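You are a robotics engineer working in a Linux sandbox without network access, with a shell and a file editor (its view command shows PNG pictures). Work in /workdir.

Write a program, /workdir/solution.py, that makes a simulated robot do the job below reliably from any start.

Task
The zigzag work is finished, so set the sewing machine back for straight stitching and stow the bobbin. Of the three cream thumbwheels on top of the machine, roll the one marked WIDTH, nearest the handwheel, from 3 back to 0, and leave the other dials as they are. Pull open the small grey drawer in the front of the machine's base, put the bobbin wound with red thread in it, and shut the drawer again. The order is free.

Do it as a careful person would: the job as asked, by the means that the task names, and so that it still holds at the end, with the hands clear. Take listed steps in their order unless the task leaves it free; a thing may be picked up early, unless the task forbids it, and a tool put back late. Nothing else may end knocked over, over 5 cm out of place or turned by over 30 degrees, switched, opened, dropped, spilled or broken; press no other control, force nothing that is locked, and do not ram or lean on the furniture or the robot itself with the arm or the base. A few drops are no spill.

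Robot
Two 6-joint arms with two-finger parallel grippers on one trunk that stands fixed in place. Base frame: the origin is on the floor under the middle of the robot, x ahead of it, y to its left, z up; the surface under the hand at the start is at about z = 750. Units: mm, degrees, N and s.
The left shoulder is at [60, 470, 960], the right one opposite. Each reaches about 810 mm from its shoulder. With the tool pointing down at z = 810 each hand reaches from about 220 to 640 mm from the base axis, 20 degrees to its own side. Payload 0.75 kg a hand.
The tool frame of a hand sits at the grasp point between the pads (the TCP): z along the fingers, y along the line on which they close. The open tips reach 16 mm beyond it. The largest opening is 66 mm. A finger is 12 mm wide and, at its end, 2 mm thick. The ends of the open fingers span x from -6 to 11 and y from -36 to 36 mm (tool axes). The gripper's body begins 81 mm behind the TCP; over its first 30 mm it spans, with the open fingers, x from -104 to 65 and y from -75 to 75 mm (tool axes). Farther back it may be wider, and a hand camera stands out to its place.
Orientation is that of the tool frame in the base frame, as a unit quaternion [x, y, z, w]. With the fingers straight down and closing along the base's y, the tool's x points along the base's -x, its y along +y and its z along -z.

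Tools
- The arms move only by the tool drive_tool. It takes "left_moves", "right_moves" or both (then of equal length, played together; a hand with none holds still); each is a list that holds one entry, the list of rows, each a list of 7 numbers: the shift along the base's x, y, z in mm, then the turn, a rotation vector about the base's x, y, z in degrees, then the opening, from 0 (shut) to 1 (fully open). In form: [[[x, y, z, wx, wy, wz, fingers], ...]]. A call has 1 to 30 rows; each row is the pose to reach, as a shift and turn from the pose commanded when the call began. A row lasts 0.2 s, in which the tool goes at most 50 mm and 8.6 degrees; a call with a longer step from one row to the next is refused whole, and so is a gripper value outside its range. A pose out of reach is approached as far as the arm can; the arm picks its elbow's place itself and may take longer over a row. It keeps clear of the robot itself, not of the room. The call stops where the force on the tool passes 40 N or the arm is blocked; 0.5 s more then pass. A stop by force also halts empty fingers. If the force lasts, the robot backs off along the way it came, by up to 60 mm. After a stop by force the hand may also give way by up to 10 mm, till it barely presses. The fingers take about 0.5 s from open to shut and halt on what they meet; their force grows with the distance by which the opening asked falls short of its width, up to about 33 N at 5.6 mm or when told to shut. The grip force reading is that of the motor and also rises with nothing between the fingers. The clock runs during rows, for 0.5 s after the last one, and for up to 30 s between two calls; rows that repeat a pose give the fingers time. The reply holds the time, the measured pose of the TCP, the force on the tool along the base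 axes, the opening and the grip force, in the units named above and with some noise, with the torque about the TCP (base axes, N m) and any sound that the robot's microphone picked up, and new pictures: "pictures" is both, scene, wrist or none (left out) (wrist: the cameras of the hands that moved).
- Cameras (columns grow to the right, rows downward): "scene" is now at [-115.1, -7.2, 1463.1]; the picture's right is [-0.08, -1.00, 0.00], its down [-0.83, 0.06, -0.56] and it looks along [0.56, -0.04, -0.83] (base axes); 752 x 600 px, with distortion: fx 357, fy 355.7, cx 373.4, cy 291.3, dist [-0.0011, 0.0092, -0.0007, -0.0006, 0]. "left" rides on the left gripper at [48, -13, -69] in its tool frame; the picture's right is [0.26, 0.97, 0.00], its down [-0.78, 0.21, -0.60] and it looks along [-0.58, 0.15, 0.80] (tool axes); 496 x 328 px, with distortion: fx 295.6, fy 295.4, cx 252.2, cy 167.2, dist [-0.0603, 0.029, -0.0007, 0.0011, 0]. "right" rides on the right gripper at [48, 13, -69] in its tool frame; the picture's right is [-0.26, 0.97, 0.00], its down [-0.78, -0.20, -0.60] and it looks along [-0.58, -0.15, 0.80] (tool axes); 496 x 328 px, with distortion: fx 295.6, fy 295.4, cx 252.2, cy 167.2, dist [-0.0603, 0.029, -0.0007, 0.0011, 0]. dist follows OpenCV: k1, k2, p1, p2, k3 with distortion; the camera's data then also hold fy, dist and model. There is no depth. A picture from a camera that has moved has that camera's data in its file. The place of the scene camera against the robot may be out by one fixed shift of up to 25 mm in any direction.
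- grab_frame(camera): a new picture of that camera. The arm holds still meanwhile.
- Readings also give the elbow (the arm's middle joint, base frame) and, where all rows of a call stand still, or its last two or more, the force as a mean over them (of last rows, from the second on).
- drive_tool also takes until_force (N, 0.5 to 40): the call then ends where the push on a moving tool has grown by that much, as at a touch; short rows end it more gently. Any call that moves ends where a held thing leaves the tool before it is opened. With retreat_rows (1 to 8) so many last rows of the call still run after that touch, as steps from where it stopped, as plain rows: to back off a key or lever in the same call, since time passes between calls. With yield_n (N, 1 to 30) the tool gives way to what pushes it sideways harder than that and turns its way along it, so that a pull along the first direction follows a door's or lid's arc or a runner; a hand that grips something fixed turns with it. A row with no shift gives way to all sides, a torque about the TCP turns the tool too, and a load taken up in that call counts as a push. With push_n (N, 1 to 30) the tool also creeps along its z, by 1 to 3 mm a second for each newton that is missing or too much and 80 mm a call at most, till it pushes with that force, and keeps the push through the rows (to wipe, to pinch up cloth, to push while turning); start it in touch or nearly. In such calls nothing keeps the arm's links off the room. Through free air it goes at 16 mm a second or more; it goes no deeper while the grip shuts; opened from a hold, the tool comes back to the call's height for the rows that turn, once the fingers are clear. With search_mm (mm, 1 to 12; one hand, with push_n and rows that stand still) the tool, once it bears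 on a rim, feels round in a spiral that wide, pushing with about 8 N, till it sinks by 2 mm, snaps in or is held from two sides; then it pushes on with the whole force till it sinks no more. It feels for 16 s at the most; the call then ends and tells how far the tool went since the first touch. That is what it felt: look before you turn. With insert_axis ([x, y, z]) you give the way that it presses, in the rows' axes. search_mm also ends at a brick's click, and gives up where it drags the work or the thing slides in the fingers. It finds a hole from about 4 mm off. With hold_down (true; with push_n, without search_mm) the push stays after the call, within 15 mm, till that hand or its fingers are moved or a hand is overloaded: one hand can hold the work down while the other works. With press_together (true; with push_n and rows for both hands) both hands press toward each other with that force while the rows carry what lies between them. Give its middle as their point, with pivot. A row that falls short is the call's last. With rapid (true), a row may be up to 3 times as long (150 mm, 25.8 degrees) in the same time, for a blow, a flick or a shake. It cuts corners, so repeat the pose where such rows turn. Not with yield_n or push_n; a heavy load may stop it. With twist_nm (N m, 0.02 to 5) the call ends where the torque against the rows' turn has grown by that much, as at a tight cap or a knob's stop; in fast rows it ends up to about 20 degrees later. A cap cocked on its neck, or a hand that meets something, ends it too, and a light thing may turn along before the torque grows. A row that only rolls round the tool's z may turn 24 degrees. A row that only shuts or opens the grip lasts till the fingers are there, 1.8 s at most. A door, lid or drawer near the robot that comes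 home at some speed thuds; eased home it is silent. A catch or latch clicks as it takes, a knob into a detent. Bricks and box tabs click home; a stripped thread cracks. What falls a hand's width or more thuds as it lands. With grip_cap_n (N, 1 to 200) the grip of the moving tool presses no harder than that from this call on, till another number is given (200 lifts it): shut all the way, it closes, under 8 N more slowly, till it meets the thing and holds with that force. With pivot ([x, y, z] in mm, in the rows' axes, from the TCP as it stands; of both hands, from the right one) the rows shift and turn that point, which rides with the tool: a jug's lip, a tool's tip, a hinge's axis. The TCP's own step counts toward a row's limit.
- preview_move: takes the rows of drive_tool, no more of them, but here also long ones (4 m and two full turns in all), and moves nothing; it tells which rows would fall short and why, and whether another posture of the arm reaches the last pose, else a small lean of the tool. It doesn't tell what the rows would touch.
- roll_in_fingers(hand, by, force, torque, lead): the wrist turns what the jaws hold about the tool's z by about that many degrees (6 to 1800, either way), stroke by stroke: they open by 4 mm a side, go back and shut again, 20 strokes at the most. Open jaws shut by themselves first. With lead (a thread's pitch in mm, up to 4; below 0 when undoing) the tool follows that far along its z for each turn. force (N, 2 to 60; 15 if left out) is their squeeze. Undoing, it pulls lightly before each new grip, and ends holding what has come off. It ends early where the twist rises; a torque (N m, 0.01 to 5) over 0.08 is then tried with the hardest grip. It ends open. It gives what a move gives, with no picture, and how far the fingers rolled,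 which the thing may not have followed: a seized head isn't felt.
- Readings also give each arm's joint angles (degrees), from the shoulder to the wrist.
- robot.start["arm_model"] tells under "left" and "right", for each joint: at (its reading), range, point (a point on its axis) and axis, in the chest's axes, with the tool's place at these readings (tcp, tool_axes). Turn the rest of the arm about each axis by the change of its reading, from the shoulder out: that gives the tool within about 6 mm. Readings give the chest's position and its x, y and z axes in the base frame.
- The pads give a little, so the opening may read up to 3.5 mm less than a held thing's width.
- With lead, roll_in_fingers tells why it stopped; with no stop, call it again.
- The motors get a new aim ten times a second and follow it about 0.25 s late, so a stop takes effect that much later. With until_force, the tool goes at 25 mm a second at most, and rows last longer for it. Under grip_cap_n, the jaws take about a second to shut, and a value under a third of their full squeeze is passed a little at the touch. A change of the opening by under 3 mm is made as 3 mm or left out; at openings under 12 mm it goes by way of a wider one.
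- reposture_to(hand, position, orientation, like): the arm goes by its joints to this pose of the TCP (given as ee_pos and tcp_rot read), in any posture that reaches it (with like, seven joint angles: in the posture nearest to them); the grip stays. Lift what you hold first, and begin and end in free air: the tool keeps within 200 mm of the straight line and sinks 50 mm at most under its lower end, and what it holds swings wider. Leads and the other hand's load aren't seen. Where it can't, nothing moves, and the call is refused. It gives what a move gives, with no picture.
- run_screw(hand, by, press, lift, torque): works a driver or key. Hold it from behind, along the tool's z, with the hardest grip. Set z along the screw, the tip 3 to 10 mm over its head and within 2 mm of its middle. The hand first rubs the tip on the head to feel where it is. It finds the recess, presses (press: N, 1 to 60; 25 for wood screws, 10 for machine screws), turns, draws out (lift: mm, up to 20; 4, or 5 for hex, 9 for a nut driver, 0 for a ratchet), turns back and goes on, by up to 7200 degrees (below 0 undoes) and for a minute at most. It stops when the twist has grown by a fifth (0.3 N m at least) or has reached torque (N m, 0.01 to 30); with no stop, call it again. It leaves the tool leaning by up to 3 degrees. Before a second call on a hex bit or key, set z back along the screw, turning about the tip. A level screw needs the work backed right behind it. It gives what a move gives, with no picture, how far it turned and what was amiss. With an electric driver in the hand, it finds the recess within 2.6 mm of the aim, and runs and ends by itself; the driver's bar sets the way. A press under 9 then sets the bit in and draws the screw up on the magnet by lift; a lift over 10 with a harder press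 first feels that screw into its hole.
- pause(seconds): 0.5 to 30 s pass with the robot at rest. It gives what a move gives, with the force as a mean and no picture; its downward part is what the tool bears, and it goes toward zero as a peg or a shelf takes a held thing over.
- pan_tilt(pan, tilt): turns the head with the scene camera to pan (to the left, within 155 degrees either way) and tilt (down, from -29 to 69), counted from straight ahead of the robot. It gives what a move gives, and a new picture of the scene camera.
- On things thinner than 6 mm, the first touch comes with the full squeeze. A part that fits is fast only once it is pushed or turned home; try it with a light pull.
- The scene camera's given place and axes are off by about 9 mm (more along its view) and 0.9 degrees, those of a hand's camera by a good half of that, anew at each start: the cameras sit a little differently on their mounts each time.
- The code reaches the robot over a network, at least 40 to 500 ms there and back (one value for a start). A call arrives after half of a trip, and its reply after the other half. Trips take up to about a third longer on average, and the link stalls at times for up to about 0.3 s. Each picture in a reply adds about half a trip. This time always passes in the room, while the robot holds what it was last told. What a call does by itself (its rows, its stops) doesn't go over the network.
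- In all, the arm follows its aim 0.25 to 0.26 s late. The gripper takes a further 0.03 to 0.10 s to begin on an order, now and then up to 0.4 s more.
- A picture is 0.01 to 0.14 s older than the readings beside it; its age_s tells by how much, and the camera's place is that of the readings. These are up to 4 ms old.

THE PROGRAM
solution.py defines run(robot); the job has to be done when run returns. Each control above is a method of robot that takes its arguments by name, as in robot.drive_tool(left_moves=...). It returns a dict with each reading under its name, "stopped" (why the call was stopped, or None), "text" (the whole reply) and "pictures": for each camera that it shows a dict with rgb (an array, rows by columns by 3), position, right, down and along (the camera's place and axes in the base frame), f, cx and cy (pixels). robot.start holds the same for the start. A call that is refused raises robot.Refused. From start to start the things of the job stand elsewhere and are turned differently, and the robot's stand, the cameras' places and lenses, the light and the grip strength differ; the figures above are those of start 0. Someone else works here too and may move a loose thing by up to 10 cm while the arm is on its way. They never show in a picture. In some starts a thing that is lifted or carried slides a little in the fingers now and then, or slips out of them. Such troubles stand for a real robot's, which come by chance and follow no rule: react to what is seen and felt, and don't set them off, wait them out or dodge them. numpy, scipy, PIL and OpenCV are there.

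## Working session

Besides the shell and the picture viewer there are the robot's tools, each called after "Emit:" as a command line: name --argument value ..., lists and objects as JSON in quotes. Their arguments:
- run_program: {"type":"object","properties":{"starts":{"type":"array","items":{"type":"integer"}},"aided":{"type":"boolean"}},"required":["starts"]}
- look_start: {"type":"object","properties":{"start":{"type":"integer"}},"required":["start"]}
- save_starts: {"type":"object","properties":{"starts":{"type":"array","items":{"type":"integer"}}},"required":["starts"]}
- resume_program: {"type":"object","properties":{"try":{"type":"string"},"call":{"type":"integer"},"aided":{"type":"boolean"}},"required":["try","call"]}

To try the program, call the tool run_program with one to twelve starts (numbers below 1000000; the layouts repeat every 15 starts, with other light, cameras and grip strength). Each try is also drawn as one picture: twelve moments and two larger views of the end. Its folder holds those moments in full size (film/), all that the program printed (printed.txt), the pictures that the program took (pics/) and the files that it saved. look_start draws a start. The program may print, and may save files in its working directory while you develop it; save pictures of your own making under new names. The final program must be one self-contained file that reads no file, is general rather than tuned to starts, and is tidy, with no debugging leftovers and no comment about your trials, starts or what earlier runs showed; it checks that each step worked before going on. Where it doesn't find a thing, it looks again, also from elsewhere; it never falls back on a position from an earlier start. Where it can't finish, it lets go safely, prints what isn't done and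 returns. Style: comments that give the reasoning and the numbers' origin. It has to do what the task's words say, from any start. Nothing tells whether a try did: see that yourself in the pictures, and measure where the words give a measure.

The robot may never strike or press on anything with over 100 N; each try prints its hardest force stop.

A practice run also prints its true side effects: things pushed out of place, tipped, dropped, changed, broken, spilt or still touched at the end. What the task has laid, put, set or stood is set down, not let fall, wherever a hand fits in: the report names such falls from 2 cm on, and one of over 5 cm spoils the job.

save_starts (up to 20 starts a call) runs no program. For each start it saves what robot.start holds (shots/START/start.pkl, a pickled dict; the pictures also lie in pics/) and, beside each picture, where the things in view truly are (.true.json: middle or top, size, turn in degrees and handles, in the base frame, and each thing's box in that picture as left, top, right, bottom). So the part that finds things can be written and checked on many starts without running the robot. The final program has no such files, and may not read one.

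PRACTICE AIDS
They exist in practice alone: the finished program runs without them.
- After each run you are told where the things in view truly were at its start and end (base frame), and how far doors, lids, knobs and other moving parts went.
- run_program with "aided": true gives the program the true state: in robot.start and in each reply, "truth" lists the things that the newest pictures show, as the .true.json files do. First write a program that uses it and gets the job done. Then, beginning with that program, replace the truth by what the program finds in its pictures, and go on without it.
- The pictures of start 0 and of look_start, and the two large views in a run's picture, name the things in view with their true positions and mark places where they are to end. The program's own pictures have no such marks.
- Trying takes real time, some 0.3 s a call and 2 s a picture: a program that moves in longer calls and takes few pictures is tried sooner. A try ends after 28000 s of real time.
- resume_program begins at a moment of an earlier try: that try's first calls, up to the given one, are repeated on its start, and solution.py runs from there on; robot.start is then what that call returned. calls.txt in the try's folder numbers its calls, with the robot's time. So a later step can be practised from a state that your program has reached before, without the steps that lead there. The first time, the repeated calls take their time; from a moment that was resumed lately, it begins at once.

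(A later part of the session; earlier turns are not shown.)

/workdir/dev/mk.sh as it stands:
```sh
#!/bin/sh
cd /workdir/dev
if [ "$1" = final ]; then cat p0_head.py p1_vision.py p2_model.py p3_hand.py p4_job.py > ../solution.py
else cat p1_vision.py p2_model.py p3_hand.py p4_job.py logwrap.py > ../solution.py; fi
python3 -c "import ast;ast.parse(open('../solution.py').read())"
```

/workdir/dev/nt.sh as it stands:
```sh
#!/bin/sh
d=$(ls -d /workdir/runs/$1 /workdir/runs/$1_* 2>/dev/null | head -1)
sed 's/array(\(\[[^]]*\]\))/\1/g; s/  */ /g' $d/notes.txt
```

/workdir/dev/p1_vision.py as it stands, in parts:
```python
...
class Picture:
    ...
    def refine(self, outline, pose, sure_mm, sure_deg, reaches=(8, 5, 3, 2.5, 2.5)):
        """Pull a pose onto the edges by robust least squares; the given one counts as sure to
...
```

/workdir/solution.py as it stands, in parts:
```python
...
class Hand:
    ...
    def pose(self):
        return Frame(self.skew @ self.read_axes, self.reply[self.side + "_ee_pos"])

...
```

```bash
cd /workdir/dev && ./nt.sh 022_start204 | awk '$1>=76' | grep -v -e " reach " -e " find " | cut -c1-200; python3 - <<'E'
import pickle,numpy as np
np.set_printoptions(precision=1,suppress=True,linewidth=200)
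L=pickle.load(open('/workdir/runs/022_start204/log.pkl','rb'))
for i in range(85,90):
    n,kw,r=L[i]; m=np.array(kw['left_moves'][0]); print(i,len(m),m[:,0],r['t'],r['left_ee_pos'],r['left_wrist_force'])
E
```

```text
 76 gap (66.0,) 66.1 0.1
 77 shift l [-51.1 -37.3 -29.3] miss [ 2.2 -0.4 11.8] tip [291.4 30.7 844.8] F [4.0, -9.4, 1.1] q4 [87.2, -92.8] 
 78 shift l [ -1.7 -0.2 -11.4] miss [-1.7 -1.1 3.1] tip [288. 29.2 836.6] F [0.4, -1.3, 5.7] q4 [88.3, -91.6] 
 79 locate l ([316.3, 33.7, 790. ], [1.7, 3.1, 1.6], 'tip', [-28.4, -4.3, 46.3], 'skew', [-0.3, 0.1, -0.4]) 
 80 shift l [ 16.3 4.7 -31. ] miss [-1.4 -0.3 0.2] tip [300.9 33.5 804.1] F [-6.7, 13.6, 3.9] q4 [87.0, -101.8] 
 81 locate l ([314.6, 32. , 788.8], [-1.7, -1.7, -1.1], 'tip', [-13.7, 1.3, 15.3], 'skew', [-0.7, 0.1, -0.2]) 
 82 shift l [ -0.3 -1.3 -28.3] miss [ 0.6 -0.4 1.2] tip [301.2 31.3 777. ] F [1.4, -1.2, 5.7] q4 [87.4, -101.2] 
 83 locate l ([315.1, 30.8, 789.1], [ 0.4, -1.2, 0.3], 'tip', [-13.8, 0.8, -12.4], 'skew', [-1.2, -0. , 0.1]) 
 83 == face_handle pulled 88.5 t 187.8
 84 gap (0,) 0.0 24.3
 85 shift l [ 5.7 -1.4 0.9] miss [ 0.4 -0.2 0.1] tip [307.5 30.6 776.1] F [-6.6, 14.8, 3.9] q4 [86.3, -101.8] 
 86 shift l [76.5 0.2 0. ] miss [-6.5 -1.3 -1.8] tip [377.3 29.5 774.3] F [-14.4, 16.0, 2.7] q4 [75.4, -111.6] push
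 86 == slide_drawer None pulled 18.7 t 196.4
 87 shift l [12.8 0. 0. ] miss [ 1.7 -0.8 0.1] tip [391.8 28.7 774.4] F [-15.2, 17.4, 3.4] q4 [72.3, -113.5] 
 88 !! ['heard: thud'] None
 88 shift l [12.8 0. 0. ] miss [-7.4 -1.8 -0.2] tip [397.2 26.8 774.1] F [-19.2, 18.5, 2.8] q4 [70.9, -114.4] 
 88 shift l [25.7 0.1 0. ] miss [-5.8 -2.7 -0.1] tip [397.2 26.8 774.1] F [-19.2, 18.5, 2.8] q4 [70.9, -114.4] push
 88 == slide_drawer None pulled -1.2 t 209.7
 89 shift l [-14. -0. -0.] miss [ 8.5 2.4 -3.6] tip [391.7 29.4 770.6] F [11.5, -18.5, -7.1] q4 [72.2, -113.4] 
 90 gap (66.0,) 66.1 0.0
 91 shift l [-2.2 2.8 31.4] miss [ 0.8 -0.6 6.4] tip [391.7 30.1 808.8] F [8.5, -12.9, -8.2] q4 [72.7, -114.1] 
 92 locate l ([402.9, 31.8, 788.1], [-1.9, 0.9, -0.3], 'tip', [-11.2, -1.7, 21. ], 'skew', [-1.5, -0.1, 0. ]) 
 92 == leave_handle None pulled 0.7 t 217.6
 92 == shut_drawer None pulled 0.7 t 217.6
 93 shift l [-12.8 1. 48.3] miss [ 0.8 -1.8 -0.3] tip [379.7 29.3 857.1] F [4.6, -6.4, -7.8] q4 [71.7, -115.0] 
 94 shift l [-52.2 -0.2 20.1] miss [-1.4 -1.6 3.5] tip [326.2 27.3 880.8] F [10.4, -18.0, -3.5] q4 [78.8, -109.2] 
 94 == back_off None pulled 0.7 t 221.8
 95 shift l [-28.6 166.9 112.9] miss [ 2.4 -1.4 7.5] tip [294.6 197.8 999.9] F [8.8, -12.6, 1.4] q4 [101.6, -31.8] 
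 95 == gate None pulled 0.7 t 226.3
 96 shift l [ 12.7 276.8 142.5] miss [0.8 1.3 5.7] tip [ 300.9 471.4 1147.7] F [-9.2, -1.4, -10.3] q4 [89.0, 0.7] 
 96 == clear_hands None pulled 0.7 t 230.9
 97 == find_machine False pulled 0.7 t 232.2
 97 == finish None pulled 0.7 t 232.2
 97 == attempt True pulled 0.7 t 232.2
 97 == clear_hands None pulled 0.7 t 232.2
 97 == attempt True pulled 0.7 t 232.2
85 6 [1.  1.9 3.8 5.7 7.6 7.6] 191.8 [299.2, 30.7, 790.5] [-6.6, 14.8, 3.9]
86 19 [ 1.4  2.8  7.6 12.3 17.1 21.9 26.7 31.5 36.3 41.1 45.9 50.6 55.4 60.2 65.  69.8 74.6 79.4 79.4] 196.4 [369.2, 29.6, 788.7] [-14.4, 16.0, 2.7]
87 29 [-0.3 -0.6 -0.1  0.4  0.8  1.3  1.8  2.3  2.8  3.3  3.8  4.3  4.8  5.3  5.8  6.3  6.8  7.3  7.8  8.3  8.7  9.2  9.7 10.2 10.7 11.2 11.7 12.2 12.2] 203.1 [383.7, 28.8, 788.8] [-15.2, 17.4, 3.4]
88 29 [-0.  -0.   0.5  1.   1.5  2.   2.5  3.   3.4  3.9  4.4  4.9  5.4  5.9  6.4  6.9  7.4  7.9  8.4  8.9  9.4  9.9 10.4 10.9 11.3 11.8 12.3 12.8 12.8] 209.7 [389.1, 27.0, 788.6] [-19.2, 18.5, 2.8]
89 7 [ -2.4  -4.8  -8.3 -11.8 -15.3 -18.9 -18.9] 211.9 [383.6, 29.4, 785.0] [11.5, -18.5, -7.1]
```

```bash
cd /workdir/dev && ./mk.sh final && cp ../solution.py old/final_candidate.py && grep -n -i -E "trial|start[^_\"\[]|truth|open\(|pickle|note\(|debug|print" ../solution.py; sed -n '/^# -* the job/,/def zero_width/p' ../solution.py
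```

```text
6:checked in a picture; one that fails is begun afresh, and what stays undone is printed.
84:def arc(kind, centre, u, v, count, start=0, end=360):
86:    a = np.radians(start + (end - start) * (np.arange(count) + 0.5) / count)[:, None]
88:    along *= np.sign(end - start) / np.linalg.norm(along, axis=1, keepdims=True)
141:        """How much the picture looks like each piece at pixels[trial, piece]; 1 is clear."""
196:        # Trials lie so close that one of them is within the blur of the truth.
202:        trials = []
211:                trials.append((scores[k], Frame(turned.R, turned.t + pose.R @ shifts[k])))
213:        trials.sort(key=lambda trial: -trial[0])
214:        fits = [self.refine(near, start, np.maximum(span, 10), sure_deg) for _, start in trials[:6]]
255:WHEEL_MARKS = np.vstack([  # what is printed and cut round the WIDTH wheel
400:        self.take(robot.start)
950:        print(f"Not done: {undone}: {reason}")
# ---------------------------------------------------------------- the job

REST = vec(300, 470, 1142)  # the left fingertips out of the way and out of the head camera's view
LANE_X = -175.0  # in the machine's frame: with the fingertips here the gripper is clear of its front
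PULL = 87.0  # of the drawer's 95 mm of travel
AJAR = 2.5  # the pictures tell how far out the drawer is to about 1.5 mm
FETCH = 130 * Y  # from beside the drawer to past the machine's end
ROOMY = 12.0  # mm round the gripper: twice what its true place is off by
LEVEL_GRIP = 4.0  # fingertips over the ground: clear of it, with the pads on 8 of the bobbin's 12 mm

# Points on the gripper in the tool's frame: fingertips, the fingers' widest part, their rail,
# the camera, the bracket opposite, the wrist.
GRIPPER = np.array([
    *itertools.product((0, 9), (-23, 23), (16,)), *itertools.product((-26, 26), (-49, 49), (-42,)),
    *itertools.product((-24, 24), (-77, 77), (-76, -98)), *itertools.product((65,), (-25, 25), (-60, -82)),
    *itertools.product((-108,), (-30, 30), (-98, -140)),
    *itertools.product((-35, 35), (-35, 35), (-150, -200, -250, -300))], float)
# Boxes by two corners: the machine's base, pillar, needle and upper arm; the drawer and its handle.
MACHINE_BOXES = np.array([[(-80, -197, 0), (80, 197, 72)], [(-77, -215, 0), (64, -46, 305)],
                          [(-30, -46, 0), (64, 165, 305)], [(-62, -46, 174), (64, 186, 305)]])
DRAWER_BOXES = np.array([[(15, -65, -39), (140, 65, 23)], [(-3, -25, -39), (15, 25, 3)]])
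ROBOT_PLATE = np.array([[(-200, -700, 0), (180, 700, 833)]])  # in the base frame


def room(points, boxes):
    """The least distance of the points from the boxes; below 0 if one is inside."""
    outside = np.maximum(boxes[:, :1] - points, points - boxes[:, 1:])
    return (np.linalg.norm(outside.clip(0), axis=2) + outside.max(axis=2).clip(None, 0)).min()


def aslant_over(place, axes):
    """Where the fingertips are when their camera sees a place from 175 mm and aslant: the red
    thread shows only from 35 degrees off the plumb.  The picture ends 7 degrees off the fingers."""
    slant = max(math.radians(35), math.radians(20) - math.asin(axes[2, 0]))
    camera = place + 175 * (math.cos(slant) * Z + math.sin(slant) * unit(axes[:, 0] * (1, 1, 0)))
    return camera + axes @ (TIP - (48, 0, -69))


class Job:
    def __init__(self, robot):
        self.robot = robot
        self.hands = [Hand(robot, "left"), Hand(robot, "right")]
        self.busy = None  # the hand that is away from its rest
        self.rolled = 0  # to which side it has rolled on its way out
        self.machine = Frame()  # as the hand that looked last has it
        self.machine_from_head = Frame()
        self.shut = None  # the shut drawer, as the hand that works it has it
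        self.pulled = 0.0
        self.touched_at = None  # where the fingers last had to do with the bobbin, in the machine's frame

    def axes(self, yaw=0.0, tilt=0.0, roll=0.0):
        return self.machine.R @ attitude(yaw, tilt, roll)

    def bearing(self, hand, point):
        """The heading from a hand's shoulder to a point; both in the machine's frame."""
        return bearing(point - self.machine.inverse()(hand.shoulder))

    def nearer_hand(self, point):
        return self.hands[0 if self.machine(point)[1] > -20 else 1]

    # ---- to and from the machine

    def gate(self, hand):
        """A place well clear of the machine between rest and work.  The last joint turns only 175
        degrees either way, so a hand that has to roll far is half rolled here, to the right side."""
        hand.reach(self.machine((-210, hand.sign * 190, 245)), self.axes(0, 10, self.rolled * 90), 25)

    def start_work(self, hand, rolled=None):
        if self.busy is not hand or rolled:
            self.clear_hands()
            self.busy, self.rolled = hand, rolled or hand.sign
            self.gate(hand)

    def back_off(self, hand, by=50):
        """Draw the fingers out along their length, then come forward into the lane."""
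        hand.reach(hand.tip - by * hand.pose.R[:, 2], hand.pose.R, 15)
        x, y, z = self.machine.inverse()(hand.tip)
        hand.reach(self.machine((min(x, LANE_X), y, max(z, 130))), hand.pose.R, 20)

    def clear_hands(self):
        hand = self.busy
        if hand:
            self.back_off(hand)
            if hand.pose.R[:, 0] @ self.machine.R[:, 0] < -0.5:  # the camera is on our side, as at rest
                self.rolled = 0
            self.gate(hand)
            self.busy = None
        for hand in self.hands:
            hand.grip = 1.0
            if np.linalg.norm(hand.tip - REST * (1, hand.sign, 1)) > 40:
                hand.reach(REST * (1, hand.sign, 1), attitude(), 25)

    def let_go(self):
        """After trouble: set a held bobbin down on whatever is under it, and free the fingers."""
        hand = self.busy
        if hand and hand.grip == 0 and hand.gap > 6:
            if hand.gap < 30:  # the bobbin reads 11 to 19 mm, the handle 47
                hand.drive(np.zeros((25, 6)), push_n=1)
                self.touched_at = self.machine.inverse()(hand.tip)
            hand.set_gap(hand.gap + 16)

    # ---- the head camera

    def scene_views(self):
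        """Pictures that show the machine, each with its pose: straight ahead, then turned."""
        self.clear_hands()
        for pan, tilt in ((0, 50), (25, 50), (-25, 50), (0, 35), (10, 60)):
            picture = Picture(self.robot.pan_tilt(pan=pan, tilt=tilt)["pictures"]["scene"])
            within_reach = picture.camera.inverse() @ Frame(t=(500, 0, TABLE_Z))
            seen, agree, count = picture.find(MACHINE, within_reach, (150, 300, 0), 20, Z, 1.5, 2.0)
            if agree > 0.7 and count > 0.6 * len(MACHINE):  # a true fit explains 0.9 of the outline
                yield picture, seen

    def find_machine(self):
        """Find the machine and tell whether it has shifted; the head's pictures repeat to 2 mm.
        It stands loose, so what the hands have measured on it has to go along with a shift."""
        for picture, seen in self.scene_views():
            found = picture.camera @ seen
            found = Frame(turn(bearing(found.R[:, 0]) * Z), (*found.t[:2], TABLE_Z))
            if np.linalg.norm(found(HANDLE_SHUT) - self.machine_from_head(HANDLE_SHUT)) < 4:
                return False
            shift = found @ self.machine_from_head.inverse()
            self.machine_from_head, self.machine = found, shift @ self.machine
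            if self.shut:
                self.shut = shift @ self.shut
            return True
        raise Trouble("the head camera does not find the sewing machine")

    # ---- the WIDTH wheel

    def zero_width(self):
```

```bash
cd /workdir/dev && python3 - <<'E'
import re
s=open('p1_vision.py').read()
s=s.replace("pixels[trial, piece]","pixels[guess, piece]").replace("# Trials lie so close that one of them is within the blur of the truth.","# The guesses lie so close that one of them is within the blur of the real pose.")
s=s.replace("key=lambda trial: -trial[0]","key=lambda guess: -guess[0]").replace("trials","guesses")
s=s.replace("self.refine(near, start, np.maximum(span, 10), sure_deg) for _, start in guesses[:6]","self.refine(near, guess, np.maximum(span, 10), sure_deg) for _, guess in guesses[:6]")
open('p1_vision.py','w').write(s)
s=open('p4_job.py').read()
s=s.replace("is half rolled here, to the right side.","is half rolled here, the way it needs.")
s=s.replace("""# Points on the gripper in the tool's frame: fingertips, the fingers' widest part, their rail,
# the camera, the bracket opposite, the wrist.""","""# Points on the gripper in the tool's frame, from its stated extents with a little to spare:
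# fingertips, the fingers' widest part, their rail, the camera, the bracket opposite, the wrist.""")
s=s.replace("""        self.pulled = 0.0
""","""        self.pulled = 0.0  # how far out the drawer is
""")
open('p4_job.py','w').write(s)
E
./mk.sh final && cp ../solution.py old/final_candidate.py && grep -n -i -E "trial|truth" ../solution.py; awk 'length>118' ../solution.py; md5sum ../solution.py
```

```text
23b088e42e63b9684d1a8594aac168d8  ../solution.py
```

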